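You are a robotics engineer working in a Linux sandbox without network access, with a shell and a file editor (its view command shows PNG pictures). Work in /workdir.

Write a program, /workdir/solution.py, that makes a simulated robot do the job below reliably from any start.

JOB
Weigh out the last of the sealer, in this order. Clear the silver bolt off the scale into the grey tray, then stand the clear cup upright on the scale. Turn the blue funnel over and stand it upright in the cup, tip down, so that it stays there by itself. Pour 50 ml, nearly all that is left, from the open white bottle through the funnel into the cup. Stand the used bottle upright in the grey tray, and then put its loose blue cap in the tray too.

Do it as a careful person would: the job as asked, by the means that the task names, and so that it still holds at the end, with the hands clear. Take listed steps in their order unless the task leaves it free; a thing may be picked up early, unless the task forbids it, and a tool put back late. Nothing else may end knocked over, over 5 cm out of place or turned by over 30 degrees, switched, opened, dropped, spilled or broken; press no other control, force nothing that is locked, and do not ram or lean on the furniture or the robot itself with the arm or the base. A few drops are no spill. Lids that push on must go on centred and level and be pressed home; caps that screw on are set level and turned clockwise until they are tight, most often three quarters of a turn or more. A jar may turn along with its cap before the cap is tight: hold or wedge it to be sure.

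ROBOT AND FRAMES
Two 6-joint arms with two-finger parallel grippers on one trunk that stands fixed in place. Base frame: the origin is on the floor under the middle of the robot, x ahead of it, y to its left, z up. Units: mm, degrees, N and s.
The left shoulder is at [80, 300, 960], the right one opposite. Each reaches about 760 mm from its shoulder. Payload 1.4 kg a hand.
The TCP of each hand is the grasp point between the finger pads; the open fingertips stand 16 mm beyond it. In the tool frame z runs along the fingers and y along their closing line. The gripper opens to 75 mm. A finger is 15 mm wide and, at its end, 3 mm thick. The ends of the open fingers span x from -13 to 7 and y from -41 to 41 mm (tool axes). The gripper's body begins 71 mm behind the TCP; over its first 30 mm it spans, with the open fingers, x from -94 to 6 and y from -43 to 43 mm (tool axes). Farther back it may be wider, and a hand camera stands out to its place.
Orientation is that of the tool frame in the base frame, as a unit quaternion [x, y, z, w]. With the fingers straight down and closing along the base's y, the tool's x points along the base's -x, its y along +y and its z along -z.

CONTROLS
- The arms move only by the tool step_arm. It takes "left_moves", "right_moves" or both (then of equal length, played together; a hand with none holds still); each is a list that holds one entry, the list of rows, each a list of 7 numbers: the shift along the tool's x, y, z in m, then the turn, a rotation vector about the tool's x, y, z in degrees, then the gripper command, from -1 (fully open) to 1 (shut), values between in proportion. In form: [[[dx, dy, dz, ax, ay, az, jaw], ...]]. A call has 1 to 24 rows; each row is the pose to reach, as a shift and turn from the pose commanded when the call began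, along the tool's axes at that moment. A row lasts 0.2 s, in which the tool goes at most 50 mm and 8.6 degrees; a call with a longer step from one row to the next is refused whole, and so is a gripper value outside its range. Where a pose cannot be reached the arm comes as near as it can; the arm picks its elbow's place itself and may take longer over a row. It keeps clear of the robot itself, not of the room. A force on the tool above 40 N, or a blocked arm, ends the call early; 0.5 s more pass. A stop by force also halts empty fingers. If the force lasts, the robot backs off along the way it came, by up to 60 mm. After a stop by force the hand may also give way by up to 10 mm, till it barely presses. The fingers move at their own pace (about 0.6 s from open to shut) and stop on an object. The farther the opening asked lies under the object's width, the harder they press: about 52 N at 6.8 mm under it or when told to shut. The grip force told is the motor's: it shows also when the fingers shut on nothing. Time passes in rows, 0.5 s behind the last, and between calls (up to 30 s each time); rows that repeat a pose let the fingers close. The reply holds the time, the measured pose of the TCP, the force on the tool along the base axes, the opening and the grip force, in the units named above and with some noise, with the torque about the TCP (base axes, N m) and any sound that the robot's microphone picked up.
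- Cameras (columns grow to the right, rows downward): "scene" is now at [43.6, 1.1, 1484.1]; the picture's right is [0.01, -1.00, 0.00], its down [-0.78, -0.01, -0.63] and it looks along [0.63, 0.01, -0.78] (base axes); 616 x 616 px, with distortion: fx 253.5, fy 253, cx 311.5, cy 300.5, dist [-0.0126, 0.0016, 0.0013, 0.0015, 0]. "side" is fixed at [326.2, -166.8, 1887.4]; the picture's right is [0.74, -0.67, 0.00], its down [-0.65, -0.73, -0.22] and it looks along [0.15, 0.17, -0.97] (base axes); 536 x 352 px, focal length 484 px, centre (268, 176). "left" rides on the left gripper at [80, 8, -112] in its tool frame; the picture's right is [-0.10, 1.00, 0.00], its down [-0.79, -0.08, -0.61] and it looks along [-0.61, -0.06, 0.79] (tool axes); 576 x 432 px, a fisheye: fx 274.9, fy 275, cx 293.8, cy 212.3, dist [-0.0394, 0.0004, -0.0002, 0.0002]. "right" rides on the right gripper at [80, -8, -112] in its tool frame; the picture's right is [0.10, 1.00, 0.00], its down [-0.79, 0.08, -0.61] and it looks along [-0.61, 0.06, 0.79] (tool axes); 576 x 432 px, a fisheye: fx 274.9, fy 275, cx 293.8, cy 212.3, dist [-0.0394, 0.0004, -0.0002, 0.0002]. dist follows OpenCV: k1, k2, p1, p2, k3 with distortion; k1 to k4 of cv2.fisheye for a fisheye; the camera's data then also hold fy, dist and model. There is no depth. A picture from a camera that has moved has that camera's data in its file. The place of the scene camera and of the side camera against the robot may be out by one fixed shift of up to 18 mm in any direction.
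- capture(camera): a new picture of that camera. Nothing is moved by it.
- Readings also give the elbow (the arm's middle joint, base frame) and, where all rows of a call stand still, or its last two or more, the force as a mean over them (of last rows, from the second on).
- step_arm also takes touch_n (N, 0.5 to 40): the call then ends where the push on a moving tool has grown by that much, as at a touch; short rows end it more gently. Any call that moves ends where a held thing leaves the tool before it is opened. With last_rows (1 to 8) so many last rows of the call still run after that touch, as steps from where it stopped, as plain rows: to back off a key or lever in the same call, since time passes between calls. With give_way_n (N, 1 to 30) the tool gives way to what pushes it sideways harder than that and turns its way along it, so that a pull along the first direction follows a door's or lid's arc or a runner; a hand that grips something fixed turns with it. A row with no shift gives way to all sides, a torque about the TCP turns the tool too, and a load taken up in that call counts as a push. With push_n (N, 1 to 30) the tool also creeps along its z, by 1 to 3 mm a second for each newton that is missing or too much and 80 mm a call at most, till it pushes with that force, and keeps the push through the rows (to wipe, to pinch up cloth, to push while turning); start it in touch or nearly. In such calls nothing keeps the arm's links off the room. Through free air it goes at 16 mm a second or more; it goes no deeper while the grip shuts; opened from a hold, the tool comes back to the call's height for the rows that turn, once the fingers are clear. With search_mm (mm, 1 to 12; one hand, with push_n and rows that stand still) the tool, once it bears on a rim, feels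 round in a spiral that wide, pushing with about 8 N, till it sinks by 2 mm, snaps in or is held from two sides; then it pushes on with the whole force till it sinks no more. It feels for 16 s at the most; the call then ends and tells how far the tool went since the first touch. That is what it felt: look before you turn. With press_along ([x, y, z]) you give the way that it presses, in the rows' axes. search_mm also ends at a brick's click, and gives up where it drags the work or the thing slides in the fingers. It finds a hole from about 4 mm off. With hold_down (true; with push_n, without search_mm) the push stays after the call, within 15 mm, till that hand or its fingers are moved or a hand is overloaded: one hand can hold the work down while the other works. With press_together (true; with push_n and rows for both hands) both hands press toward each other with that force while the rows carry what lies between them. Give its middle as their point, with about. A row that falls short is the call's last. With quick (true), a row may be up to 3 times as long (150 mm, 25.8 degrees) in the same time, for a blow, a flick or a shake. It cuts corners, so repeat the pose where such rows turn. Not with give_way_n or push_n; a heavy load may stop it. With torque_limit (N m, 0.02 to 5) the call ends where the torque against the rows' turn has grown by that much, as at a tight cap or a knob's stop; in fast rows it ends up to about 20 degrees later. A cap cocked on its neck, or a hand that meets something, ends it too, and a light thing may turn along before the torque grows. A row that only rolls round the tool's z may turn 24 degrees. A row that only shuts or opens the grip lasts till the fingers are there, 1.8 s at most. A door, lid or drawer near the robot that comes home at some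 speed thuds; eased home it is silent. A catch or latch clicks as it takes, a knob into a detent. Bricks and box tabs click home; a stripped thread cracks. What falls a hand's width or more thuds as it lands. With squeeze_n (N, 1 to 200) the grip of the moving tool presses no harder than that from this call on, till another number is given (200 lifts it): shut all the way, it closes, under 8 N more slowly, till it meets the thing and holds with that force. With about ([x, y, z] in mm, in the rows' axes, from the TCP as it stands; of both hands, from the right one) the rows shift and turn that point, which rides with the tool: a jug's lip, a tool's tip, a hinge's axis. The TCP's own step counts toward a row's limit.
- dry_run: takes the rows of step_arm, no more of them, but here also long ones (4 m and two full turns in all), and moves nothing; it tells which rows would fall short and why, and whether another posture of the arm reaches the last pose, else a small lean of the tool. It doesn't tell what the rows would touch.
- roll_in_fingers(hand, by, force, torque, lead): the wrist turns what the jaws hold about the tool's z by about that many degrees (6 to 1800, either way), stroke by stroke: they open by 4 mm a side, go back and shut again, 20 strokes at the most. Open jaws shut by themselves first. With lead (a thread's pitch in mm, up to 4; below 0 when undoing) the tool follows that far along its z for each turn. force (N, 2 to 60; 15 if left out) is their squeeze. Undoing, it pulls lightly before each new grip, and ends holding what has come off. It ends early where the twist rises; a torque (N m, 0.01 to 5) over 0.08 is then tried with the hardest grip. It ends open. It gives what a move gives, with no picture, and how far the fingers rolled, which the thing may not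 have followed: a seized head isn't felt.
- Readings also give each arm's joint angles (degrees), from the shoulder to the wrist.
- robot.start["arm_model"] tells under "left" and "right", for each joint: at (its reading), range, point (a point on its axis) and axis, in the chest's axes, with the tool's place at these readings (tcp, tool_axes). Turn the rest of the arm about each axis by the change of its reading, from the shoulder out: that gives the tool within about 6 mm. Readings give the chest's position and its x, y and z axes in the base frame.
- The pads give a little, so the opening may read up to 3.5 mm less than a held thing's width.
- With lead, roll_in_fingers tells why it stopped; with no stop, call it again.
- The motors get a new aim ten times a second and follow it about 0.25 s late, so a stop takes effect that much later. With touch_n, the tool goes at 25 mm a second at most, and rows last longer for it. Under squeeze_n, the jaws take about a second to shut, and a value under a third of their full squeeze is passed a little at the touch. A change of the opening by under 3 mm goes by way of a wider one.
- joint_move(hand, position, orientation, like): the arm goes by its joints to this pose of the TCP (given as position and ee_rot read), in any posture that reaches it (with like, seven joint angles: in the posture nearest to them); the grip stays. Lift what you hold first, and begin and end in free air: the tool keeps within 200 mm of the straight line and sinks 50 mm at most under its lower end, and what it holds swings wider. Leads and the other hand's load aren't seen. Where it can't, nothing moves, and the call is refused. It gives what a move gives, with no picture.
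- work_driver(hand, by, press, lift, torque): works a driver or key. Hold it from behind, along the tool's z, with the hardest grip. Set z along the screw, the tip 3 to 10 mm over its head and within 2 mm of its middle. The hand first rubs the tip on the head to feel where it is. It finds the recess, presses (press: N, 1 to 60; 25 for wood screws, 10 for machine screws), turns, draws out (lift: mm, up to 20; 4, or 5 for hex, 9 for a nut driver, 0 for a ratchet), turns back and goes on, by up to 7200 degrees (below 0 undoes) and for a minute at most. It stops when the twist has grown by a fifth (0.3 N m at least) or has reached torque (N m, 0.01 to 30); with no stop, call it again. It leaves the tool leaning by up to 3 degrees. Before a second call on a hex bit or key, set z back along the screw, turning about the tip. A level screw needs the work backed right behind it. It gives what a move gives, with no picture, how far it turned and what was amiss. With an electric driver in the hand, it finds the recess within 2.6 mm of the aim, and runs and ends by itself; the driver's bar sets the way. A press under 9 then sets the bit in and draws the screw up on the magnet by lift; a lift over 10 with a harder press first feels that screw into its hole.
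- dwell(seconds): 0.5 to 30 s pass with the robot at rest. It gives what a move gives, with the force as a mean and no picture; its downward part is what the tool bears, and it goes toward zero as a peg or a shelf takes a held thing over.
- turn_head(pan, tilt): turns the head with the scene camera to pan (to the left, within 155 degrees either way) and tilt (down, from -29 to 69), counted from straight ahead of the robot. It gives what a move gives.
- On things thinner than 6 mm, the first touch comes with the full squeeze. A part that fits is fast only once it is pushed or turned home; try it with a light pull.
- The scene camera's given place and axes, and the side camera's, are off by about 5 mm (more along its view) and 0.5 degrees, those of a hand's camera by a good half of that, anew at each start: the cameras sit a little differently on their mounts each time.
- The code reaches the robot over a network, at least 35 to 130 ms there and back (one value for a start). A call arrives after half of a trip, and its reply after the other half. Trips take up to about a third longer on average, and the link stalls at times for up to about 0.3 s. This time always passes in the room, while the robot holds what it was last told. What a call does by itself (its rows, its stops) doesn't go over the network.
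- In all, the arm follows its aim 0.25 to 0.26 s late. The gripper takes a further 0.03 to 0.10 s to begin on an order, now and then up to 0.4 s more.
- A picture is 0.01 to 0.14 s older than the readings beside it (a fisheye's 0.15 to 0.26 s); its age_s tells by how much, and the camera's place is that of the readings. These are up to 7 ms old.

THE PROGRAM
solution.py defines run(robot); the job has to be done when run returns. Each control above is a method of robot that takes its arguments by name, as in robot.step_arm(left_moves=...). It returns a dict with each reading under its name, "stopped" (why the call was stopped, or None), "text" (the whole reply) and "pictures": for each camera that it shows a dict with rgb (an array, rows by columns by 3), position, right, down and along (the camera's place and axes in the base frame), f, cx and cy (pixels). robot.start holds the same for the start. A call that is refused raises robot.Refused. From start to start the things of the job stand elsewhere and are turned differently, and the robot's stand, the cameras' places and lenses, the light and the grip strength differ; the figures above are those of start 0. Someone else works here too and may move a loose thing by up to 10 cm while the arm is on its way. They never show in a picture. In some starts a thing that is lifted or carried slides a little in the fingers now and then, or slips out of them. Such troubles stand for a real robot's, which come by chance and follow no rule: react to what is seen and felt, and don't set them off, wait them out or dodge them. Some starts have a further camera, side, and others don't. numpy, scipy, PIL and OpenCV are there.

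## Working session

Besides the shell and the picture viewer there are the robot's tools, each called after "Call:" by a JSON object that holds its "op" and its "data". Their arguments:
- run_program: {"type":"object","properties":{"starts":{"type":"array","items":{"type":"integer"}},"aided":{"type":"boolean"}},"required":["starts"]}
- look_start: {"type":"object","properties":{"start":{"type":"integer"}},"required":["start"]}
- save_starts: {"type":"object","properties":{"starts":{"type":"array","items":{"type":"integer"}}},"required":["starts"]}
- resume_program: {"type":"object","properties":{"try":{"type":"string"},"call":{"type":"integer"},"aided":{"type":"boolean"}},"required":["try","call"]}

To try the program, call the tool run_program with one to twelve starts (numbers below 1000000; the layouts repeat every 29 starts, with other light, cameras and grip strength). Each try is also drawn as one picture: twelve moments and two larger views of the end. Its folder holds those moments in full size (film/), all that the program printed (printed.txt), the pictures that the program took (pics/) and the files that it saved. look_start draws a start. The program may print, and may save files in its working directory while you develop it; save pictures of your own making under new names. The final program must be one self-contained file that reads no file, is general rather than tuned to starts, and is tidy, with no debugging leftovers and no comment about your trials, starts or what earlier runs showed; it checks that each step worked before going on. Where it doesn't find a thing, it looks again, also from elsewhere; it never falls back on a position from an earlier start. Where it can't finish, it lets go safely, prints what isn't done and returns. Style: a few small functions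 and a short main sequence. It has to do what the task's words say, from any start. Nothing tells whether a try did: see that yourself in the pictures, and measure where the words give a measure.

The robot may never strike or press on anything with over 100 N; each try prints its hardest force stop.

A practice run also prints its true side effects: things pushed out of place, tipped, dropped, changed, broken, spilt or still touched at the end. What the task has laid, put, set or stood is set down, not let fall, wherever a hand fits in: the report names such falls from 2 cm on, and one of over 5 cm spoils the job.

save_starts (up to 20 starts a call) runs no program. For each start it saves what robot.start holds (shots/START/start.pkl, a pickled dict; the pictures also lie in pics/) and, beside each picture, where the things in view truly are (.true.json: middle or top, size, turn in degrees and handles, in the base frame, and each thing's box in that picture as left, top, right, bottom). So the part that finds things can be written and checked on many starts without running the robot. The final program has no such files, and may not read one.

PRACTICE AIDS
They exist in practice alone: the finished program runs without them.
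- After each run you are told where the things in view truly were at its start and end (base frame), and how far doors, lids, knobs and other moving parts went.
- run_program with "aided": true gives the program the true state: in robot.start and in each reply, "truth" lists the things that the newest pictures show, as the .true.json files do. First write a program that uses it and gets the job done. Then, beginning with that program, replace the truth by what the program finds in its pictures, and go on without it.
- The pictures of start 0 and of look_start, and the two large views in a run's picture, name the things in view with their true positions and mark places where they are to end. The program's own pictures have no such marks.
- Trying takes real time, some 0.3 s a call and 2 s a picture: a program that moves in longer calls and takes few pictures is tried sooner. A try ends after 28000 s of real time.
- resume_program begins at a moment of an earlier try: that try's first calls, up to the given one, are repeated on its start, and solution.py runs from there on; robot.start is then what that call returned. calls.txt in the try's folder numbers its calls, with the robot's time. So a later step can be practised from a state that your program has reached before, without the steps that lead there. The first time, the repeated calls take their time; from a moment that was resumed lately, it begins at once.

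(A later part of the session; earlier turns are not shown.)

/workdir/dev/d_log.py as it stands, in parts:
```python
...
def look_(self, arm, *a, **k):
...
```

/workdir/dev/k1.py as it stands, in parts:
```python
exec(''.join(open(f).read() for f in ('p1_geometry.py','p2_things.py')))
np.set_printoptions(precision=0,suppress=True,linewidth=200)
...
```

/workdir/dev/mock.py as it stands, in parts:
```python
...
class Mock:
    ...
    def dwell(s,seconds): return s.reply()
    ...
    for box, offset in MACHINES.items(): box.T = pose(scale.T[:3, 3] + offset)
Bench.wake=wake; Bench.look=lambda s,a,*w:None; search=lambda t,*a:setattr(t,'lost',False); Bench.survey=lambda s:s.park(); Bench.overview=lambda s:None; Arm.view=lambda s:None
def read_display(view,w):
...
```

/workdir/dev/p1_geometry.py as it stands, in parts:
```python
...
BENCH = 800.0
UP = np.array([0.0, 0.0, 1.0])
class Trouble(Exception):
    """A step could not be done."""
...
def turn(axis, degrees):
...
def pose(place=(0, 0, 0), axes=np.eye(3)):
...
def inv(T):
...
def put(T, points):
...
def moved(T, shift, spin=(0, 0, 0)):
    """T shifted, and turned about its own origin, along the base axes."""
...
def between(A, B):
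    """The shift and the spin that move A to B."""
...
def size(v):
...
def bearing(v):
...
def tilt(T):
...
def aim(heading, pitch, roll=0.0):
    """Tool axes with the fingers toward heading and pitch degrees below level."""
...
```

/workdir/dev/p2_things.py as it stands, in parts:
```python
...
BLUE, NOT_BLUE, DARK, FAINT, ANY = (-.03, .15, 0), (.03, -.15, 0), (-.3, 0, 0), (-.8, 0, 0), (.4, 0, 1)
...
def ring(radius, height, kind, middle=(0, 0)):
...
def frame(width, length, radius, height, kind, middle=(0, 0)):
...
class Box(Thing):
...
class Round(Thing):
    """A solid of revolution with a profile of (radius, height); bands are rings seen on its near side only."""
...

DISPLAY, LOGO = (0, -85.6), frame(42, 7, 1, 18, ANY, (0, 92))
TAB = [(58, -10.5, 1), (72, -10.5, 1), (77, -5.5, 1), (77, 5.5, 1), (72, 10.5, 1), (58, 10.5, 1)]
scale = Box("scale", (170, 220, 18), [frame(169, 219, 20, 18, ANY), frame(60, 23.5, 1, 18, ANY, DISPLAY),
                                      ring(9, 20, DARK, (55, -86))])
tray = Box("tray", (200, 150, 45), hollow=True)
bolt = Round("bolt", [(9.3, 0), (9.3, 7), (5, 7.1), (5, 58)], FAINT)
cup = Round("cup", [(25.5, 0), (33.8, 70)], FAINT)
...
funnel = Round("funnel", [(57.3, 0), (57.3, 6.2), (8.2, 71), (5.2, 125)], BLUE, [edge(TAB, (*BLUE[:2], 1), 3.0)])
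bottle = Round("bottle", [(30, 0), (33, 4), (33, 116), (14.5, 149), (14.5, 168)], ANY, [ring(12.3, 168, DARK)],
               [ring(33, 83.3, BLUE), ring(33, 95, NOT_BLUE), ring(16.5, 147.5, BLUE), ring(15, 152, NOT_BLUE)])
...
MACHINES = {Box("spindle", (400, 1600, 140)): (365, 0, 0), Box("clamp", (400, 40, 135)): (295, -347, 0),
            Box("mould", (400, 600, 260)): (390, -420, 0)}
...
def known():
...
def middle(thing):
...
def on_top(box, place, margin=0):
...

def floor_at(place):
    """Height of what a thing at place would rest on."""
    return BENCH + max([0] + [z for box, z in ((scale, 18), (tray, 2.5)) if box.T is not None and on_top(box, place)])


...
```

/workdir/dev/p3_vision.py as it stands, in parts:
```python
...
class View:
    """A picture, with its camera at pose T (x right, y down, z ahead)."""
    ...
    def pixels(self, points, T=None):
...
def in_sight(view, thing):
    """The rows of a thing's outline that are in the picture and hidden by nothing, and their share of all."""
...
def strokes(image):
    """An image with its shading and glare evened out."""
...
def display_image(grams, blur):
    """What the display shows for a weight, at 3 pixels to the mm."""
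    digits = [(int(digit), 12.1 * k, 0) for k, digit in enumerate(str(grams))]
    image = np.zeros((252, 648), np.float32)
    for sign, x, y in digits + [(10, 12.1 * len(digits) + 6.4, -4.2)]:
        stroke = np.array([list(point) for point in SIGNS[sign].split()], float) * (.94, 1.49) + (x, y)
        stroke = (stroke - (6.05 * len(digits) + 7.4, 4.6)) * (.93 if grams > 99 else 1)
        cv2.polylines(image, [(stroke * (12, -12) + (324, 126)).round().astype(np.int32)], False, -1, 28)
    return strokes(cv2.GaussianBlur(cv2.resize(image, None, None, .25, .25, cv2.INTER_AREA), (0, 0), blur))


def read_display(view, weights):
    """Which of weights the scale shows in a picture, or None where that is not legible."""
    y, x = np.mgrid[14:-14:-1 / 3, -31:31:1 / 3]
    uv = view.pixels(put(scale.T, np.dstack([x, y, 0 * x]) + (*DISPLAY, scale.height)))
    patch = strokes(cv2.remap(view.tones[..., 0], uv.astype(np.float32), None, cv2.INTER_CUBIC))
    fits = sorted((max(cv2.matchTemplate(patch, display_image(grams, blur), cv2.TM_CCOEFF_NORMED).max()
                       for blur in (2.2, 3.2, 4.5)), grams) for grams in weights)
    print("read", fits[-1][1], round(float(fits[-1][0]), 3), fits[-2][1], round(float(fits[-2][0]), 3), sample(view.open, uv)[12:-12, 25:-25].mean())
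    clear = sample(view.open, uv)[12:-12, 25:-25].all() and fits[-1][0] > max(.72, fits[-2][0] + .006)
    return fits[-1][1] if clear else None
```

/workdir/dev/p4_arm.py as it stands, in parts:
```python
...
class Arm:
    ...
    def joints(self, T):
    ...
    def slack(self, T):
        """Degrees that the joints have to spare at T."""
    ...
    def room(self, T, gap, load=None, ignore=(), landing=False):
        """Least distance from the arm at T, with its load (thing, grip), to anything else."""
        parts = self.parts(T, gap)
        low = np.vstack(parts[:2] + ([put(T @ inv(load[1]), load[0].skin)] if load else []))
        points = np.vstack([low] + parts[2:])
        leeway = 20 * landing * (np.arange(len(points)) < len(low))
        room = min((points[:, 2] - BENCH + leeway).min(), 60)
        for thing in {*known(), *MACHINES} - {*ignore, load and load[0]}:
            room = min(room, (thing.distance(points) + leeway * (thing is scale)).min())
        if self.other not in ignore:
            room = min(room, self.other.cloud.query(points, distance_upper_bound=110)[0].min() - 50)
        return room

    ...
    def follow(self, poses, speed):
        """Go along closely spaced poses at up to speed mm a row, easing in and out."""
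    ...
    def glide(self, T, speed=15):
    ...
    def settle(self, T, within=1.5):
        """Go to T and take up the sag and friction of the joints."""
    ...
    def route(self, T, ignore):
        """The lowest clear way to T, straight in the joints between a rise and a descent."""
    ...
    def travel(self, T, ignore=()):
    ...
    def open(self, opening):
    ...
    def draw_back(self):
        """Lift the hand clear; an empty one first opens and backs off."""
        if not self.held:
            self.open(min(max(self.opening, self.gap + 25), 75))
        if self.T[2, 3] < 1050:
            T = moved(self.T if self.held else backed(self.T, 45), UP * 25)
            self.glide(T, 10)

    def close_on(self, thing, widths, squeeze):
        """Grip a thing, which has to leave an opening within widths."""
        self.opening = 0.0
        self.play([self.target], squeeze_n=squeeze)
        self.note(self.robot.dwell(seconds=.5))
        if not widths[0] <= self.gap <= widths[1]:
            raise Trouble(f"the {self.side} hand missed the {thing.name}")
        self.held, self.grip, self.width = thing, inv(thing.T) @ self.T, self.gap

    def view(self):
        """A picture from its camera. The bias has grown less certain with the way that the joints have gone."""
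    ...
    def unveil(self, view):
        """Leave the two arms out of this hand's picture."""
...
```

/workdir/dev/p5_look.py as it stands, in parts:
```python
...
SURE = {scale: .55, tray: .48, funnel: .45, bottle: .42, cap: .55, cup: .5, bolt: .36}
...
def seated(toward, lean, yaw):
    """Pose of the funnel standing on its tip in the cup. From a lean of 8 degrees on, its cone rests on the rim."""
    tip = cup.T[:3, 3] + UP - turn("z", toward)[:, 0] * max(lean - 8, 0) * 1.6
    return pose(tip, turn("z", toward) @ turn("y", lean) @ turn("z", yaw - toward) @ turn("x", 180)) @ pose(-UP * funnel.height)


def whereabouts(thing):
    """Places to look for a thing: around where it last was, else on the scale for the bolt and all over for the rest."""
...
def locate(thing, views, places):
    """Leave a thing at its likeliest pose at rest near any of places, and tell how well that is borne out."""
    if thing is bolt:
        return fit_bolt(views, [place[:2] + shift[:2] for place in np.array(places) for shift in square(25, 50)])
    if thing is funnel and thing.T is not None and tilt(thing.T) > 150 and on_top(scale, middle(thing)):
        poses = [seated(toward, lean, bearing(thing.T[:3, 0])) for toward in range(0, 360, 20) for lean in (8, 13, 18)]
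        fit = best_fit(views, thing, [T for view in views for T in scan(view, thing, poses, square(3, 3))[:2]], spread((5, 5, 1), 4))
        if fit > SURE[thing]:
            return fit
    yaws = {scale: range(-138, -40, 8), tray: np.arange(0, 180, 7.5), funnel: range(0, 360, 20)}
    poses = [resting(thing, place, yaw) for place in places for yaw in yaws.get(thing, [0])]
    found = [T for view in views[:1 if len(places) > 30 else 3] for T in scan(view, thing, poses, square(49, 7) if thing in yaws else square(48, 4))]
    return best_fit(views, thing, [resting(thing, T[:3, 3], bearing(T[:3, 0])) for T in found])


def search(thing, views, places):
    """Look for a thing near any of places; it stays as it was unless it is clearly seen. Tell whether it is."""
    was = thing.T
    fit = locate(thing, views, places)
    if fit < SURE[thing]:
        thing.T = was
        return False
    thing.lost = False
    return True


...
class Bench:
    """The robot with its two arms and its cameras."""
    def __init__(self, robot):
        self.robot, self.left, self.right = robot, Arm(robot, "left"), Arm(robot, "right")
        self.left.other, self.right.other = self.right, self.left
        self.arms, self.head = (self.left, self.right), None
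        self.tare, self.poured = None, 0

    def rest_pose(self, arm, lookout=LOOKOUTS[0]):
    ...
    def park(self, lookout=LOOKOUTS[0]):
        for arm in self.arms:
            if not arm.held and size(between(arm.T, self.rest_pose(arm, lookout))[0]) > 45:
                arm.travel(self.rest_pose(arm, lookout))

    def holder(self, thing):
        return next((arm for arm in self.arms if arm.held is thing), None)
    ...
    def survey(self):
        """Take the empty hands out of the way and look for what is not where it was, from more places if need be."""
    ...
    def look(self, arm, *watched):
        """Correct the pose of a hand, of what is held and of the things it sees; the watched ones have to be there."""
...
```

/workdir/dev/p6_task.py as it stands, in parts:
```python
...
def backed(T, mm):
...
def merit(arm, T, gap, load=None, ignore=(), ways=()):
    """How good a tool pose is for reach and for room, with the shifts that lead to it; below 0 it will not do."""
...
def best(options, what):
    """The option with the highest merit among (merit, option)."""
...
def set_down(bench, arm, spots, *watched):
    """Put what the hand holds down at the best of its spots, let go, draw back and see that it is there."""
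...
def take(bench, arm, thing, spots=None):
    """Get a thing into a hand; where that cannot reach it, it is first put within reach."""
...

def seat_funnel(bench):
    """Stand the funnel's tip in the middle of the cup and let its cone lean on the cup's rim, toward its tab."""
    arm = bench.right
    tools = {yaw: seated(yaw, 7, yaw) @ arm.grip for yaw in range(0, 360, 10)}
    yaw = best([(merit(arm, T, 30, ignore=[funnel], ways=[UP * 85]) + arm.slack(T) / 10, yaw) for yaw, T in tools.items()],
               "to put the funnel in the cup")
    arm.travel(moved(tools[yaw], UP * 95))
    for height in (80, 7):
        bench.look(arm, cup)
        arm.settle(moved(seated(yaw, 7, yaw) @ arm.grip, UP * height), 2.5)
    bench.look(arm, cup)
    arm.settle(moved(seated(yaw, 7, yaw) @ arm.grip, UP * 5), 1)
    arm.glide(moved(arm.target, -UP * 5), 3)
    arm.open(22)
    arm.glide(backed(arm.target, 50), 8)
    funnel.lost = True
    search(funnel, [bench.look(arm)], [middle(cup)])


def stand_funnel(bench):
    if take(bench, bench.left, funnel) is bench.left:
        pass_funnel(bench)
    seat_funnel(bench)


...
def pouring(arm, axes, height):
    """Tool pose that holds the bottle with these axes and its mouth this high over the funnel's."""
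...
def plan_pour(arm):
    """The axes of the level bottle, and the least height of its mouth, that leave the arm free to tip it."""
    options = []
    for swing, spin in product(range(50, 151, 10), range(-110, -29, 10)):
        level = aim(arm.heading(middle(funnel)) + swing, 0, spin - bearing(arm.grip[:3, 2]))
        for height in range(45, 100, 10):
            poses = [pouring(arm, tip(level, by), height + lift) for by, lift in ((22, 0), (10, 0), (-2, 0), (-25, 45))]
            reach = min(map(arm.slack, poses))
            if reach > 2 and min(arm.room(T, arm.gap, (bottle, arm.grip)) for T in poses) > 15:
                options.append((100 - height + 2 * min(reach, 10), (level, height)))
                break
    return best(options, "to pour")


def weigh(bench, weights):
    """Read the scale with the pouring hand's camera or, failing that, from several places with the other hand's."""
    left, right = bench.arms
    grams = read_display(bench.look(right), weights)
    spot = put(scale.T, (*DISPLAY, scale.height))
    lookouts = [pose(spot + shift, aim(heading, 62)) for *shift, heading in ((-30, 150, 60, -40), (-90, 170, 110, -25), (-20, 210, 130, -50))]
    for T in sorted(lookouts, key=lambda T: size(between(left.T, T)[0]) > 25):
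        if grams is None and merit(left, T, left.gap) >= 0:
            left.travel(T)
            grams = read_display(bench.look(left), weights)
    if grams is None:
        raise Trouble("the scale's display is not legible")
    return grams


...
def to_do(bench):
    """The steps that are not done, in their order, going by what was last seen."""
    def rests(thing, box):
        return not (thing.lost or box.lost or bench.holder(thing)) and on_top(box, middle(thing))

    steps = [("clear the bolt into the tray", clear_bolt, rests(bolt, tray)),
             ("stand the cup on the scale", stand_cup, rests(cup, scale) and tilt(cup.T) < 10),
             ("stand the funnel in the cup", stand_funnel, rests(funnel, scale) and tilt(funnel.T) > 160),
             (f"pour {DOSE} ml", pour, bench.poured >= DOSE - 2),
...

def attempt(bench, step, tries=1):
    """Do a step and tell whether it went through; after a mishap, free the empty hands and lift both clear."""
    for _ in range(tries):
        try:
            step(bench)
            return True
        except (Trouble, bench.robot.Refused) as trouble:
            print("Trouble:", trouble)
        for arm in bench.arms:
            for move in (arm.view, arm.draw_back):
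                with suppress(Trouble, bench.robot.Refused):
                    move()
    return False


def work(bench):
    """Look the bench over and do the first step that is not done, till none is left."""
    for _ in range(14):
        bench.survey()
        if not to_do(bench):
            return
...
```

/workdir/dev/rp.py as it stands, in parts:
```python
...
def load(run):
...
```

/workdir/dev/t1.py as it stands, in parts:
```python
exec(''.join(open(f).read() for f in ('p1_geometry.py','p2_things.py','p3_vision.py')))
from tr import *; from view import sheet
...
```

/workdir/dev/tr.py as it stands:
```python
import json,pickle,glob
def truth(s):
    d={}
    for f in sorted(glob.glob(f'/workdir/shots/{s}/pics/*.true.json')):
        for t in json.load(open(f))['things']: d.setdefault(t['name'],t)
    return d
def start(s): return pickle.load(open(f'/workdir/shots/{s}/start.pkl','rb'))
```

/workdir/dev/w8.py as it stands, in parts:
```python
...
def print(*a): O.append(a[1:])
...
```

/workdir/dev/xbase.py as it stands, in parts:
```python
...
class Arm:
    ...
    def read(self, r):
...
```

View /workdir/dev/a.png

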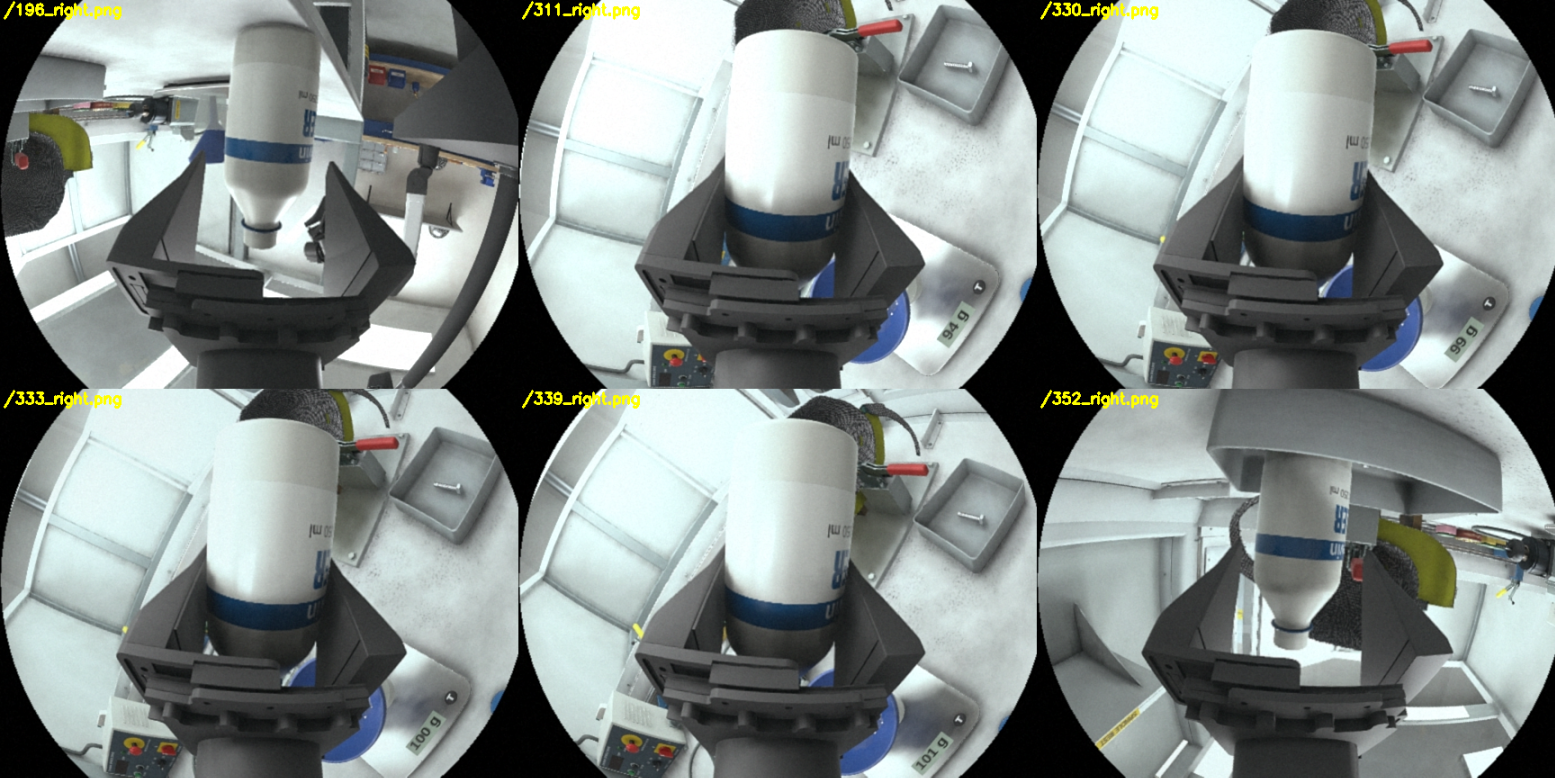

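```bash
cd /workdir/dev; export OMP_NUM_THREADS=1; cat > ed.py <<'EOF'
def sub(f,*pairs):
    s=open('/workdir/dev/'+f).read()
    for a,b in zip(pairs[::2],pairs[1::2]):
        assert s.count(a)==1,(s.count(a),a)
        s=s.replace(a,b)
    open('/workdir/dev/'+f,'w').write(s)
def swap(f,start,end,new):
    s=open('/workdir/dev/'+f).read()
    assert s.count(start)==1,start
    i=s.index(start); j=s.index(end,i+1) if end else len(s)
    open('/workdir/dev/'+f,'w').write(s[:i]+new+s[j:])
EOF
python3 - <<'EOF'
from ed import *
sub('p2_things.py',
"""DISPLAY, LOGO = (0, -85.6), frame(42, 7, 1, 18, ANY, (0, 92))
""","""DISPLAY, BUTTON, LOGO = (0, -85.6), (55, -86), frame(42, 7, 1, 18, ANY, (0, 92))
""",
"""scale = Box("scale", (170, 220, 18), [frame(169, 219, 20, 18, ANY), frame(60, 23.5, 1, 18, ANY, DISPLAY),
                                      ring(9, 20, DARK, (55, -86))])
""","""scale = Box("scale", (170, 220, 18), [frame(169, 219, 20, 18, ANY), frame(60, 23.5, 1, 18, ANY, DISPLAY), ring(9, 20, DARK, BUTTON)])
digits = Box("digits", (0, 0, 0), [frame(50, 19, 1, 18, ANY, DISPLAY)])
button = Round("button", [(9, 0), (9, 21)], DARK)
""")
sub('p3_vision.py',
"""    digits = [(int(digit), 12.1 * k, 0) for k, digit in enumerate(str(grams))]
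""","""    number = [(int(digit), 12.1 * k, 0) for k, digit in enumerate(str(grams))]
""","in digits + [(10, 12.1 * len(digits) + 6.4","in number + [(10, 12.1 * len(number) + 6.4","6.05 * len(digits)","6.05 * len(number)")
swap('p3_vision.py','def read_display',None,'''def read_display(view):
    """The weight that the scale shows in a picture, or None where that is not legible."""
    digits.T = scale.T
    if in_sight(view, digits)[1] < 1:
        return None
    y, x = np.mgrid[14:-14:-1 / 3, -31:31:1 / 3]
    uv = view.pixels(put(scale.T, np.dstack([x, y, 0 * x]) + (*DISPLAY, scale.height)))
    patch = strokes(cv2.remap(view.tones[..., 0], uv.astype(np.float32), None, cv2.INTER_CUBIC))
    *_, (rival, _), (fit, grams) = sorted((max(cv2.matchTemplate(patch, display_image(grams, blur), cv2.TM_CCOEFF_NORMED).max()
                                               for blur in (2.2, 3.2, 4.5)), grams) for grams in range(130))
    print("read", grams, round(float(fit), 3), round(float(fit - rival), 3))
    return grams if fit > max(.74, rival + .008) else None
''')
sub('p4_arm.py',
"""        for thing in {*known(), *MACHINES} - {*ignore, load and load[0]}:""",
"""        button.T = scale.T @ pose((*BUTTON, 0))
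        for thing in {*known(), *MACHINES, button} - {*ignore, load and load[0]}:""",
"""            T = moved(self.T if self.held else backed(self.T, 45), UP * 25)
            self.glide(T, 10)
""","""            T = moved(self.T if self.held else backed(self.T, 45), UP * 10)
            self.follow([self.target, T, moved(T, UP * 50)], 10)
""",
"""        if not widths[0] <= self.gap <= widths[1]:
""","""        if not widths[0] <= self.gap <= widths[1]:
            thing.lost = thing is not self.other.held
""")
sub('p5_look.py',
"""    was = thing.T
    fit = locate(thing, views, places)
    if fit < SURE[thing]:
        thing.T = was
        return False
    thing.lost = False
""","""    was, load = thing.T, [x for x in known() if thing in (scale, tray) and thing.T is not None and rests(x, thing)]
    if locate(thing, views, places) < SURE[thing]:
        thing.T = was
        return False
    if thing is tray and was is not None and thing.T[:3, 0] @ was[:3, 0] < 0:
        thing.T = moved(thing.T, 0, UP * 180)
    for x in load if load and size(between(was, thing.T)[0]) > 15 else ():
        x.T = thing.T @ inv(was) @ x.T
    thing.lost = False
""",
"""        if thing is bolt:
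            thing.lost = not search(thing, [view], whereabouts(thing))
""","""        if thing is bolt and rests(bolt, tray):
            search(thing, [view], [middle(thing)])
        elif thing is bolt:
            thing.lost = not search(thing, [view], whereabouts(thing))
""")
sub('p2_things.py',"""def floor_at(place):""","""def rests(thing, box):
    \"\"\"Whether a thing is on the scale, or in the tray.\"\"\"
    return isinstance(thing, Round) and on_top(box, middle(thing)) and put(thing.T, thing.skin)[:, 2].min() < BENCH + 30


def floor_at(place):""")
swap('p6_task.py','def seat_funnel','def stand_funnel','''def seat_funnel(bench):
    """Stand the funnel's tip in the cup, and let its cone lean a little on the cup's rim, toward its tab."""
    arm = bench.right
    tools = {yaw: seated(yaw, 6, yaw) @ arm.grip for yaw in range(0, 360, 10)}
    yaw = best([(merit(arm, T, 30, ignore=[funnel], ways=[UP * 85]) + arm.slack(T) / 10, yaw) for yaw, T in tools.items()],
               "to put the funnel in the cup")
    arm.travel(moved(tools[yaw], UP * 95))
    for height, within in ((80, 3), (15, 2.5), (7, 1)):
        bench.look(arm, cup)
        arm.settle(moved(seated(yaw, 6, yaw) @ arm.grip, UP * height), within)
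    arm.glide(moved(arm.target, -UP * 7), 3)
    arm.open(22)
    arm.glide(backed(arm.target, 50), 8)
    funnel.lost = not search(funnel, [bench.look(arm)], [middle(cup)])


''')
sub('p5_look.py','''From a lean of 8 degrees on, its cone rests on the rim."""
    tip = cup.T[:3, 3] + UP - turn("z", toward)[:, 0] * max(lean - 8, 0) * 1.6''','''The lean tells where the tip is if the cone rests on the rim."""
    tip = cup.T[:3, 3] + UP - turn("z", toward)[:, 0] * (lean - 8) * 1.6''',"for lean in (8, 13, 18)]","for lean in (5, 9, 13, 18)] + [pose(cup.T[:3, 3] + UP * 126, turn('z', bearing(thing.T[:3, 0])) @ turn('x', 180))]")
swap('p6_task.py','def weigh','def attempt','''def reading_places(arm):
    """Poses from which a free hand's camera sees the scale's display."""
    poses = [pose(put(scale.T, (*DISPLAY, 205)) - turn("z", heading)[:, 0] * away, aim(heading, 62))
             for away in (150, 200, 260) for heading in (-65, -85, -45)]
    return [T for T in poses if arm.slack(T) > 3 and arm.room(T, arm.gap) > 25]


def weigh(bench):
    """Read the scale till two pictures agree, moving the free hand about if need be."""
    readings = []
    for T in reading_places(bench.left)[::-1] + [bench.rest_pose(bench.left)]:
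        for arm in (bench.right, bench.left) * 2:
            readings.append(read_display(bench.look(arm)))
            if readings[-1] is not None and readings[-1] in readings[:-1]:
                return readings[-1]
        bench.left.travel(T)
    raise Trouble("the scale's display is not legible")


def pour(bench):
    """Tip the bottle in ever smaller steps till the scale has gained the dose."""
    arm = take(bench, bench.right, bottle, tray_spots)
    bench.look(arm)
    level, height = plan_pour(arm)
    print("pour", bearing(level[:, 2]) - arm.heading(middle(funnel)), height)
    arm.travel(pouring(arm, tip(level, -25), height + 45))
    bench.look(arm, cup, funnel)
    try:
        arm.settle(pouring(arm, tip(level, -6), height), 3)
        for T in reading_places(bench.left)[:1]:
            bench.left.travel(T)
        for _ in range(25):
            grams = weigh(bench)
            bench.tare = grams if bench.tare is None else bench.tare
            bench.poured = grams - bench.tare
            if bench.poured >= DOSE or tilt(bottle.T) > 122:
                break
            by = np.clip((DOSE - bench.poured) / 6, 1, 3)
            arm.glide(pouring(arm, tip((arm.target @ inv(arm.grip))[:3, :3], by), height))
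            bench.robot.dwell(seconds=1.5)
    finally:
        arm.follow([arm.target, pouring(arm, tip(level, -2), height), pouring(arm, tip(level, -25), height + 45)], 15)
    print("poured", bench.poured)


DOSE = 50


def to_do(bench):
    """The steps that are not done, in their order, going by what was last seen: (words, thing, step)."""
    def placed(thing, box):
        return not (thing.lost or box.lost or bench.holder(thing)) and rests(thing, box)

    steps = [("clear the bolt into the tray", bolt, clear_bolt, placed(bolt, tray)),
             ("stand the cup on the scale", cup, stand_cup, placed(cup, scale) and tilt(cup.T) < 10),
             ("stand the funnel in the cup", funnel, stand_funnel, placed(funnel, scale) and tilt(funnel.T) > 158),
             (f"pour {DOSE} ml", bottle, pour, bench.poured >= DOSE - 2),
             ("stand the bottle in the tray", bottle, stow_bottle, placed(bottle, tray) and tilt(bottle.T) < 10),
             ("put the cap in the tray", cap, stow_cap, placed(cap, tray))]
    return [step[:3] for step in steps if not step[3]]


''')
swap('p6_task.py','def work',None,'''def free_hands(bench, keep=None):
    for arm in bench.arms:
        if arm.held not in (None, keep):
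            set_down(bench, arm, bench_spots)
    bench.park()


def work(bench):
    """Look the bench over and do the first step that is not done, till none is left or one keeps failing."""
    bench.survey()
    while to_do(bench) and bench.begun.count(to_do(bench)[0]) < 5:
        bench.begun.append(to_do(bench)[0])
        _, thing, step = bench.begun[-1]
        free_hands(bench, keep=thing)
        attempt(bench, step)
        bench.survey()


def run(robot):
    bench = Bench(robot)
    if attempt(bench, Bench.wake, 2):
        attempt(bench, work, 3)
        attempt(bench, free_hands, 2)
    for words, _, _ in to_do(bench):
        print("Not done:", words)
''')
sub('p6_task.py',"for T in poses) > 15:","for T in poses) > 22:","range(45, 100, 10)","range(50, 105, 10)")
sub('p5_look.py',"self.tare, self.poured = None, 0","self.tare, self.poured, self.begun = None, 0, []",
"""            if not arm.held and size(between(arm.T, self.rest_pose(arm, lookout))[0]) > 45:
                arm.travel(self.rest_pose(arm, lookout))
""","""            if not arm.held and size(between(arm.T, self.rest_pose(arm, lookout))[0]) > 45:
                arm.travel(self.rest_pose(arm, lookout))
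                arm.open(75)
""")
swap('mock.py','def read_display','oc=Arm','''def look_(s,arm,*w):
    if s.right.held is not bottle: return
    v=View(arm.robot.start['pictures'][arm.side]); v.T=arm.T@arm.mount; v.side=arm.side; return arm.unveil(v)
Bench.look=look_
def read_display(v):
    digits.T=scale.T; e=v.T[:3,3]-put(scale.T,(*DISPLAY,18)); o=(in_sight(v,digits)[1],size(e),np.degrees(np.arcsin(e[2]/size(e))))
    g=int(42+np.interp(tilt(bottle.T),[94.5,98,101,104,107,116],[0,25,38,47,52,59])); ok=o[0]==1 and o[1]<480
    s=v.side[0].upper()+'%.1f/%.0f/%.0f'%o
    if (g>=92 or not ok and v.side=='left') and s not in OUT: OUT.append(s)
    return g if ok else None
''')
sub('mock.py',"setattr(t,'lost',False);","not setattr(t,'lost',False);")
EOF
(timeout 570 python3 mock.py "range(0,29,2)" > /tmp/a.txt 2>&1 &); timeout 570 python3 mock.py "range(1,29,2)"; sleep 5; cat /tmp/a.txt
```

```text
1 r:bolt p60 w56 r23 s20 -> r9 s57[ 26. -26.]; l:cup p55 w61 r52 s45 -> r51 s37; l:funnel p40 w12 r60 s64 r:funnel p11 w7 r23 s48 -> r20 s48; -> r34 s57; r:bottle p26 w64 r31 s15 pour 70 60 R0.5/329/70 L1.0/369/42 poured 51 -> r22 s61[39. 26.]; r:cap p50 w32 r22 s55 -> r13 s58[-52.  -0.]; 102 623 19s
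3 r:bolt p66 w13 r22 s32 -> r12 s33[-52.  26.]; l:cup p55 w61 r52 s39 -> r51 s46; l:funnel p40 w12 r60 s53 r:funnel p11 w7 r23 s48 -> r21 s47; -> r34 s69; r:bottle p26 w64 r31 s18 pour 60 60 R1.0/324/73 L1.0/408/38 poured 51 -> r19 s56[-52. -26.]; r:cap p58 w32 r22 s46 -> r16 s71[39. 26.]; 102 625 20s
5 r:bolt p48 w13 r23 s32 -> r24 s66[-0. 13.]; l:cup p55 w61 r52 s45 -> r51 s37; l:funnel p40 w12 r60 s64 r:funnel p11 w7 r23 s48 -> r20 s48; -> r34 s57; r:bottle p26 w64 r31 s19 pour 70 60 R0.6/329/70 L1.0/369/42 poured 51 -> r21 s58[-52. -26.]; r:cap p66 w32 r21 s65 -> r16 s41[52. -0.]; 103 638 18s
7 l:bolt p60 w13 r22 s48 -> r22 s54; r:bolt p42 w13 r24 s27 -> r10 s62[ 0. 13.]; l:cup p55 w61 r52 s42 -> r51 s47; l:funnel p40 w12 r60 s63 r:funnel p11 w7 r22 s48 -> r19 s47; -> r22 s41; r:bottle p26 w64 r31 s49 pour 60 70 R1.0/307/67 L1.0/408/38 poured 51 -> r19 s61[-52.  26.]; r:cap p58 w32 r22 s74 -> r12 s28[52. 13.]; 119 720 12s
9 l:bolt p48 w13 r23 s33 -> r22 s70; r:bolt p54 w56 r23 s23 -> r13 s65[-26.  26.]; l:cup p55 w61 r52 s42 -> r51 s47; l:funnel p40 w12 r60 s63 r:funnel p11 w7 r22 s48 -> r19 s47; -> r35 s51; r:bottle p26 w64 r31 s28 pour 60 70 R1.0/308/66 L1.0/408/37 poured 51 -> r17 s66[-39. -26.]; r:cap p50 w32 r22 s64 -> r13 s60[52.  0.]; 118 720 16s
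11 r:bolt p60 w13 r21 s30 -> r13 s50[-0. 26.]; l:cup p50 w61 r52 s44 -> r51 s36; l:funnel p40 w12 r60 s66 r:funnel p11 w7 r23 s48 -> r21 s47; -> r23 s62; r:bottle p26 w64 r31 s28 pour 70 60 R0.8/328/71 L1.0/407/37 poured 51 -> r19 s61[-52.  26.]; r:cap p66 w32 r21 s66 -> r11 s38[52. 26.]; 102 623 16s
13 r:bolt p48 w56 r23 s23 -> r7 s73[26. 26.]; l:cup p55 w61 r52 s42 -> r51 s47; l:funnel p40 w12 r60 s63 r:funnel p11 w7 r22 s48 -> r19 s47; -> r35 s51; r:bottle p26 w64 r31 s17 pour 60 70 R1.0/310/66 L1.0/407/38 poured 51 -> r24 s62[ 39. -26.]; r:cap p58 w32 r22 s74 -> r12 s55[-52.   0.]; 103 628 17s
15 r:bolt p60 w13 r23 s41 -> r13 s63[ -0. -26.]; l:cup p55 w61 r52 s34 -> r51 s57; l:funnel p40 w12 r60 s51 r:funnel p11 w7 r22 s48 -> r20 s48; -> r34 s66; r:bottle p26 w64 r31 s20 pour 70 60 R0.6/331/69 L1.0/369/42 poured 51 -> r19 s54[ 52. -26.]; r:cap p58 w32 r22 s54 -> r13 s33[-52. -13.]; 102 648 21s
17 r:bolt p42 w13 r14 s24 -> r16 s27[13. 13.]; l:cup p40 w61 r38 s44 -> r37 s34; l:funnel p40 w12 r60 s70 r:funnel p11 w7 r23 s48 -> r22 s47; -> r34 s50; r:bottle p26 w64 r31 s25 pour 60 70 R1.0/300/70 L1.0/407/37 poured 51 -> r19 s65[ 52. -26.]; r:cap p50 w32 r22 s59 -> r12 s29[-52. -13.]; 102 625 11s
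19 l:bolt p48 w13 r23 s22 -> r22 s64; r:bolt p54 w13 r23 s24 -> r10 s39[-26. -26.]; l:cup p55 w61 r52 s45 -> r51 s37; l:funnel p40 w12 r60 s64 r:funnel p11 w7 r23 s48 -> r20 s48; -> r34 s57; r:bottle p30 w64 r40 s23 pour 70 70 R0.9/318/70 L1.0/407/38 poured 51 -> r14 s57[-39.  26.]; r:cap p50 w32 r22 s55 -> r16 s72[39. -0.]; 117 690 15s
21 l:bolt p48 w56 r23 s19 -> r22 s71; r:bolt p54 w13 r23 s25 -> r20 s57[ 0. 13.]; l:cup p55 w61 r52 s42 -> r51 s47; l:funnel p40 w12 r60 s63 r:funnel p11 w7 r23 s48 -> r22 s47; -> r34 s48; r:bottle p26 w64 r31 s18 pour 60 70 R1.0/307/66 L1.0/407/37 poured 51 -> r19 s60[-52.  26.]; r:cap p50 w32 r22 s64 -> r12 s62[52. 13.]; 117 717 16s
23 r:bolt p54 w56 r23 s20 -> r14 s45[-26.  26.]; l:cup p55 w61 r52 s39 -> r51 s46; l:funnel p40 w12 r60 s53 r:funnel p11 w7 r23 s48 -> r21 s47; -> r34 s69; r:bottle p26 w64 r31 s20 pour 60 60 R0.8/324/73 L1.0/407/38 poured 51 -> r28 s52[-39. -26.]; r:cap p58 w32 r22 s46 -> r15 s49[52.  0.]; 103 624 21s
25 r:bolt p54 w56 r23 s26 -> r19 s41[-26. -26.]; l:cup p50 w61 r52 s44 -> r51 s36; l:funnel p40 w12 r60 s66 r:funnel p11 w7 r23 s48 -> r21 s47; -> r34 s63; r:bottle p26 w64 r31 s21 pour 70 60 R0.7/326/72 L1.0/407/37 poured 51 -> r27 s60[-39.  26.]; r:cap p58 w32 r22 s56 -> r15 s60[52.  0.]; 102 639 21s
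27 r:bolt p54 w13 r23 s56 -> r11 s68[-13.  39.]; l:cup p55 w61 r52 s39 -> r51 s46; l:funnel p40 w12 r60 s53 r:funnel p11 w7 r23 s48 -> r21 s47; -> r34 s69; r:bottle p26 w64 r31 s23 pour 60 60 R1.0/323/73 L1.0/407/37 poured 51 -> r21 s53[-39. -26.]; r:cap p58 w32 r22 s46 -> r16 s68[52. -0.]; 103 621 21s
0 r:bolt p48 w13 r23 s32 -> r6 s30[ 26. -26.]; l:cup p45 w61 r51 s45 -> r51 s36; l:funnel p40 w12 r60 s73 r:funnel p11 w7 r23 s48 -> r20 s48; -> r34 s43; r:bottle p26 w64 r31 s26 pour 70 70 R1.0/311/66 L1.0/407/38 poured 51 -> r23 s68[39. 26.]; r:cap p50 w32 r22 s66 -> r13 s41[-52.   0.]; 103 634 13s
2 r:bolt p42 w13 r14 s15 -> r12 s48[-13.  -0.]; l:cup p45 w61 r51 s45 -> r51 s36; l:funnel p40 w12 r60 s73 r:funnel p11 w7 r23 s48 -> r20 s48; -> r34 s43; r:bottle p26 w64 r31 s20 pour 70 70 R1.0/309/65 L1.0/407/37 poured 51 -> r20 s67[-52.  26.]; r:cap p58 w32 r22 s74 -> r16 s26[ 39. -26.]; 103 642 10s
4 r:bolt p42 w13 r24 s24 -> r16 s53[-0. 13.]; l:cup p55 w61 r52 s31 -> r51 s65; l:funnel p40 w12 r60 s50 r:funnel p11 w7 r22 s48 -> r19 s47; -> r35 s62; r:bottle p26 w64 r31 s17 pour 70 60 R0.4/334/68 L1.0/369/42 poured 51 -> r19 s37[ 52. -26.]; r:cap p58 w32 r22 s63 -> r17 s38[-52.   0.]; 102 635 22s
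6 r:bolt p48 w13 r23 s41 -> r19 s62[  0. -13.]; l:cup p55 w61 r52 s45 -> r51 s37; l:funnel p40 w12 r60 s64 r:funnel p11 w7 r23 s48 -> r20 s48; -> r34 s57; r:bottle p26 w64 r31 s21 pour 70 60 R0.6/331/70 L1.0/369/42 poured 51 -> r19 s61[ 52. -26.]; r:cap p58 w32 r22 s64 -> r11 s53[-52. -26.]; 102 635 14s
8 r:bolt p42 w13 r14 s19 -> r16 s42[ -0. -13.]; l:cup p55 w61 r52 s45 -> r51 s37; l:funnel p40 w12 r60 s64 r:funnel p11 w7 r23 s48 -> r20 s48; -> r34 s57; r:bottle p26 w64 r31 s20 pour 70 60 R0.6/331/70 L1.0/369/42 poured 51 -> r27 s40[39. 26.]; r:cap p58 w32 r22 s64 -> r14 s72[-52.  13.]; 102 633 16s
10 r:bolt p54 w13 r23 s27 -> r10 s47[-26.  26.]; l:cup p55 w61 r52 s45 -> r51 s37; l:funnel p40 w12 r60 s64 r:funnel p11 w7 r23 s48 -> r20 s48; -> r34 s57; r:bottle p26 w64 r31 s27 pour 70 60 R0.5/328/70 L1.0/369/42 poured 51 -> r20 s26[-39. -26.]; r:cap p58 w32 r22 s64 -> r16 s66[ 52. -13.]; 102 632 14s
12 r:bolt p48 w13 r23 s26 -> r18 s41[13. 13.]; l:cup p45 w61 r51 s45 -> r51 s36; l:funnel p40 w12 r60 s72 r:funnel p11 w7 r23 s48 -> r20 s48; -> r34 s43; r:bottle p26 w64 r31 s31 pour 70 70 R1.0/311/66 L1.0/407/38 poured 51 -> r24 s66[-39.  13.]; r:cap p66 w32 r21 s60 -> r8 s31[ 52. -39.]; 103 634 12s
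14 r:bolt p54 w13 r23 s30 -> r15 s27[-39.  26.]; l:cup p55 w61 r52 s31 -> r47 s65; l:funnel p40 w12 r60 s50 r:funnel p11 w7 r23 s48 -> r22 s47; -> r34 s59; r:bottle p26 w64 r31 s17 pour 70 60 R0.4/332/69 L1.0/369/42 poured 51 -> r18 s62[-52. -26.]; r:cap p66 w32 r21 s66 -> r19 s28[39. 13.]; 102 626 13s
16 r:bolt p42 w56 r14 s21 -> r14 s30[-13.  13.]; l:cup p55 w61 r52 s42 -> r51 s47; l:funnel p40 w12 r60 s63 r:funnel p11 w7 r23 s48 -> r22 s47; -> r34 s49; r:bottle p26 w64 r31 s34 pour 60 70 R1.0/309/66 L1.0/407/37 poured 51 -> r25 s55[39. 26.]; r:cap p66 w32 r21 s61 -> r10 s59[-52. -26.]; 103 653 23s
18 l:bolt p54 w13 r14 s27 -> r22 s45; r:bolt p42 w56 r24 s21 -> r12 s32[-26. -26.]; l:cup p50 w61 r52 s48 -> r51 s35; l:funnel p40 w12 r60 s73 r:funnel p11 w7 r23 s48 -> r22 s47; Trouble: no clear way for the right arm Trouble: no clear way for the right arm Trouble: no clear way for the right arm Trouble: no clear way for the right arm Trouble: no clear way for the right arm Trouble: no room or no reach to put the funnel down Trouble: no room or no reach to put the funnel down Not done: stand the funnel in the cup Not done: pour 50 ml Not done: stand the bottle in the tray Not done: put the cap in the tray 70 394 9s
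20 r:bolt p60 w13 r23 s41 -> r16 s47[ 26. -26.]; l:cup p55 w61 r52 s39 -> r51 s46; l:funnel p40 w12 r60 s53 r:funnel p11 w7 r23 s48 -> r21 s47; -> r34 s69; r:bottle p26 w64 r31 s22 pour 60 60 R0.9/324/73 L1.0/407/37 poured 51 -> r26 s48[39. 26.]; r:cap p50 w32 r22 s37 -> r18 s51[-39.  -0.]; 103 626 21s
22 r:bolt p42 w13 r11 s15 -> r10 s54[-13. -13.]; l:cup p55 w61 r52 s45 -> r51 s37; l:funnel p40 w12 r60 s64 r:funnel p11 w7 r23 s48 -> r20 s48; -> r34 s57; r:bottle p26 w64 r31 s29 pour 70 60 R0.5/331/70 L1.0/369/42 poured 51 -> r19 s59[-52.  26.]; r:cap p58 w32 r22 s64 -> r13 s30[ 39. -13.]; 102 634 17s
24 r:bolt p48 w13 r23 s33 -> r20 s50[0. 0.]; l:cup p55 w61 r52 s34 -> r51 s57; l:funnel p40 w12 r60 s51 r:funnel p11 w7 r22 s48 -> r20 s48; -> r34 s66; r:bottle p26 w64 r31 s14 pour 70 60 R0.6/331/70 L1.0/369/42 poured 51 -> r21 s40[52. 26.]; r:cap p58 w32 r22 s54 -> r17 s70[-52.   0.]; 102 632 18s
26 l:bolt p42 w13 r14 s29 -> r23 s70; r:bolt p54 w13 r23 s23 -> r7 s69[52. 39.]; l:cup p55 w61 r52 s45 -> r51 s37; l:funnel p40 w12 r60 s64 r:funnel p11 w7 r23 s48 -> r20 s48; -> r34 s57; r:bottle p26 w64 r31 s23 pour 70 60 R0.6/328/70 L1.0/369/42 poured 51 -> r12 s63[-13.  26.]; r:cap p50 w32 r22 s55 -> r8 s73[ 52. -13.]; 118 719 22s
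28 l:bolt p48 w13 r23 s30 -> r22 s64; r:bolt p60 w56 r23 s32 -> r15 s50[-26.  13.]; l:cup p55 w61 r52 s45 -> r51 s37; l:funnel p40 w12 r60 s64 r:funnel p11 w7 r23 s48 -> r20 s48; -> r34 s57; r:bottle p26 w64 r31 s17 pour 70 60 R0.6/331/70 L1.0/369/42 poured 51 -> r19 s59[52. 26.]; r:cap p66 w32 r21 s65 -> r14 s33[-39. -26.]; 118 726 17s
```

```bash
cd /workdir/dev; export OMP_NUM_THREADS=1; cat > m3.py <<'EOF'
exec(open('mock.py').read().split("if __name__")[0])
import builtins
class Done(Exception): pass
def seat_funnel(bench):
    arm=bench.right; print('cup',cup.T[:3,3],'now',arm.joints(arm.target), 'tab',bearing(arm.grip[:3,3]))
    for yaw in range(0,360,20):
        T=seated(yaw,6,yaw)@arm.grip; m=merit(arm,T,30,ignore=[funnel],ways=[UP*85])
        if m<0: continue
        try: w=len(arm.route(moved(T,UP*95),()))
        except Trouble: w=None
        print(yaw,'%.0f'%m,'%.0f'%arm.slack(T),arm.joints(T),w,'heading %.0f'%bearing(T[:3,2]))
    raise Done
OUT=[]
for n in eval(sys.argv[1]):
    try: run(Mock(n))
    except Done: pass
EOF
python3 m3.py 18,7,4
```

```text
cup [624.  88. 818.] now [ 40.  10. 124. -33.   8.  70.] tab -60.00002766651801
cup [574.  88. 818.] now [ 40.  10. 124. -33.   8.  70.] tab -50.00002766651792
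120 250 41 [ 46.  46.  65.  22.   4. -49.] 66 heading 40
160 250 29 [ 34.  41.  71.  32. -32. -89.] 83 heading 80
cup [524.  88. 818.] now [ 40.  10. 124. -33.   8.  70.] tab -50.00002766651811
120 250 56 [ 50.  37.  80.  17.   7. -46.] 56 heading 40
140 250 54 [ 45.  31.  89.  14. -11. -64.] 68 heading 60
160 250 32 [ 38.  31.  87.  23. -30. -86.] 78 heading 80
180 238 3 [  31.   40.   70.   49.  -43. -115.] 91 heading 100
```

```bash
cd /workdir/dev; export OMP_NUM_THREADS=1; sed -i 's/if m<0: continue/if arm.slack(T)<-15: continue/; s/arm.joints(T),w,/arm.joints(T),arm.joints(moved(T,UP*85)),"room %.0f"%arm.room(T,30,ignore=[funnel]),w,/; s/range(0,360,20)/range(60,220,15)/' m3.py; python3 m3.py 18,7
```

```text
cup [624.  88. 818.] now [ 40.  10. 124. -33.   8.  70.] tab -60.00002766651801
60 -1 -10 [48. 75. 14. 62. 37. -6.] [48. 68. 14. 70. 37. -6.] room 35 None heading -9
75 -1 -10 [ 47.  74.  14.  55.  28. -21.] [ 47.  66.  14.  62.  28. -21.] room 35 46 heading 6
90 -1 -10 [ 46.  73.  14.  50.  18. -35.] [ 46.  65.  14.  58.  18. -35.] room 35 None heading 21
105 -1 1 [ 43.  67.  25.  43.   5. -48.] [ 43.  64.  14.  57.   5. -48.] room 35 None heading 36
120 -1 24 [ 40.  55.  48.  32.  -8. -61.] [ 40.  63.  14.  58.  -8. -61.] room 35 None heading 51
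135 -1 28 [ 36.  52.  52.  34. -21. -75.] [ 36.  62.  14.  63. -21. -75.] room 35 None heading 66
150 -1 18 [ 31.  57.  42.  48. -33. -92.] [ 31.  62.  14.  71. -33. -92.] room 35 None heading 81
165 -1 -10 [  27.   71.   14.   75.  -42. -113.] [  27.   63.   14.   83.  -42. -113.] room 35 None heading 96
cup [574.  88. 818.] now [ 40.  10. 124. -33.   8.  70.] tab -50.00002766651792
60 -1 -10 [51. 75. 14. 72. 43.  9.] [51. 68. 14. 79. 43.  9.] room 36 None heading -20
75 -1 -10 [51. 74. 14. 62. 37. -8.] [51. 66. 14. 69. 37. -8.] room 36 None heading -5
90 -1 -10 [ 51.  73.  14.  55.  28. -23.] [ 51.  65.  14.  63.  28. -23.] room 36 47 heading 10
105 -1 21 [ 49.  57.  45.  34.  17. -37.] [ 49.  63.  14.  59.  17. -37.] room 36 None heading 25
120 250 41 [ 46.  46.  65.  22.   4. -49.] [ 46.  47.  43.  43.   4. -49.] room 22 66 heading 40
135 -1 50 [ 42.  40.  74.  19. -10. -63.] [ 42.  40.  56.  38. -10. -63.] room -2 64 heading 55
150 -1 40 [ 37.  39.  75.  24. -24. -78.] [ 37.  39.  57.  43. -24. -78.] room 2 70 heading 70
165 249 22 [ 32.  43.  67.  37. -36. -96.] [ 32.  45.  44.  58. -36. -96.] room 18 89 heading 85
180 -1 -0 [  28.   55.   44.   63.  -44. -118.] [  28.   61.   14.   87.  -44. -118.] room 10 89 heading 100
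```

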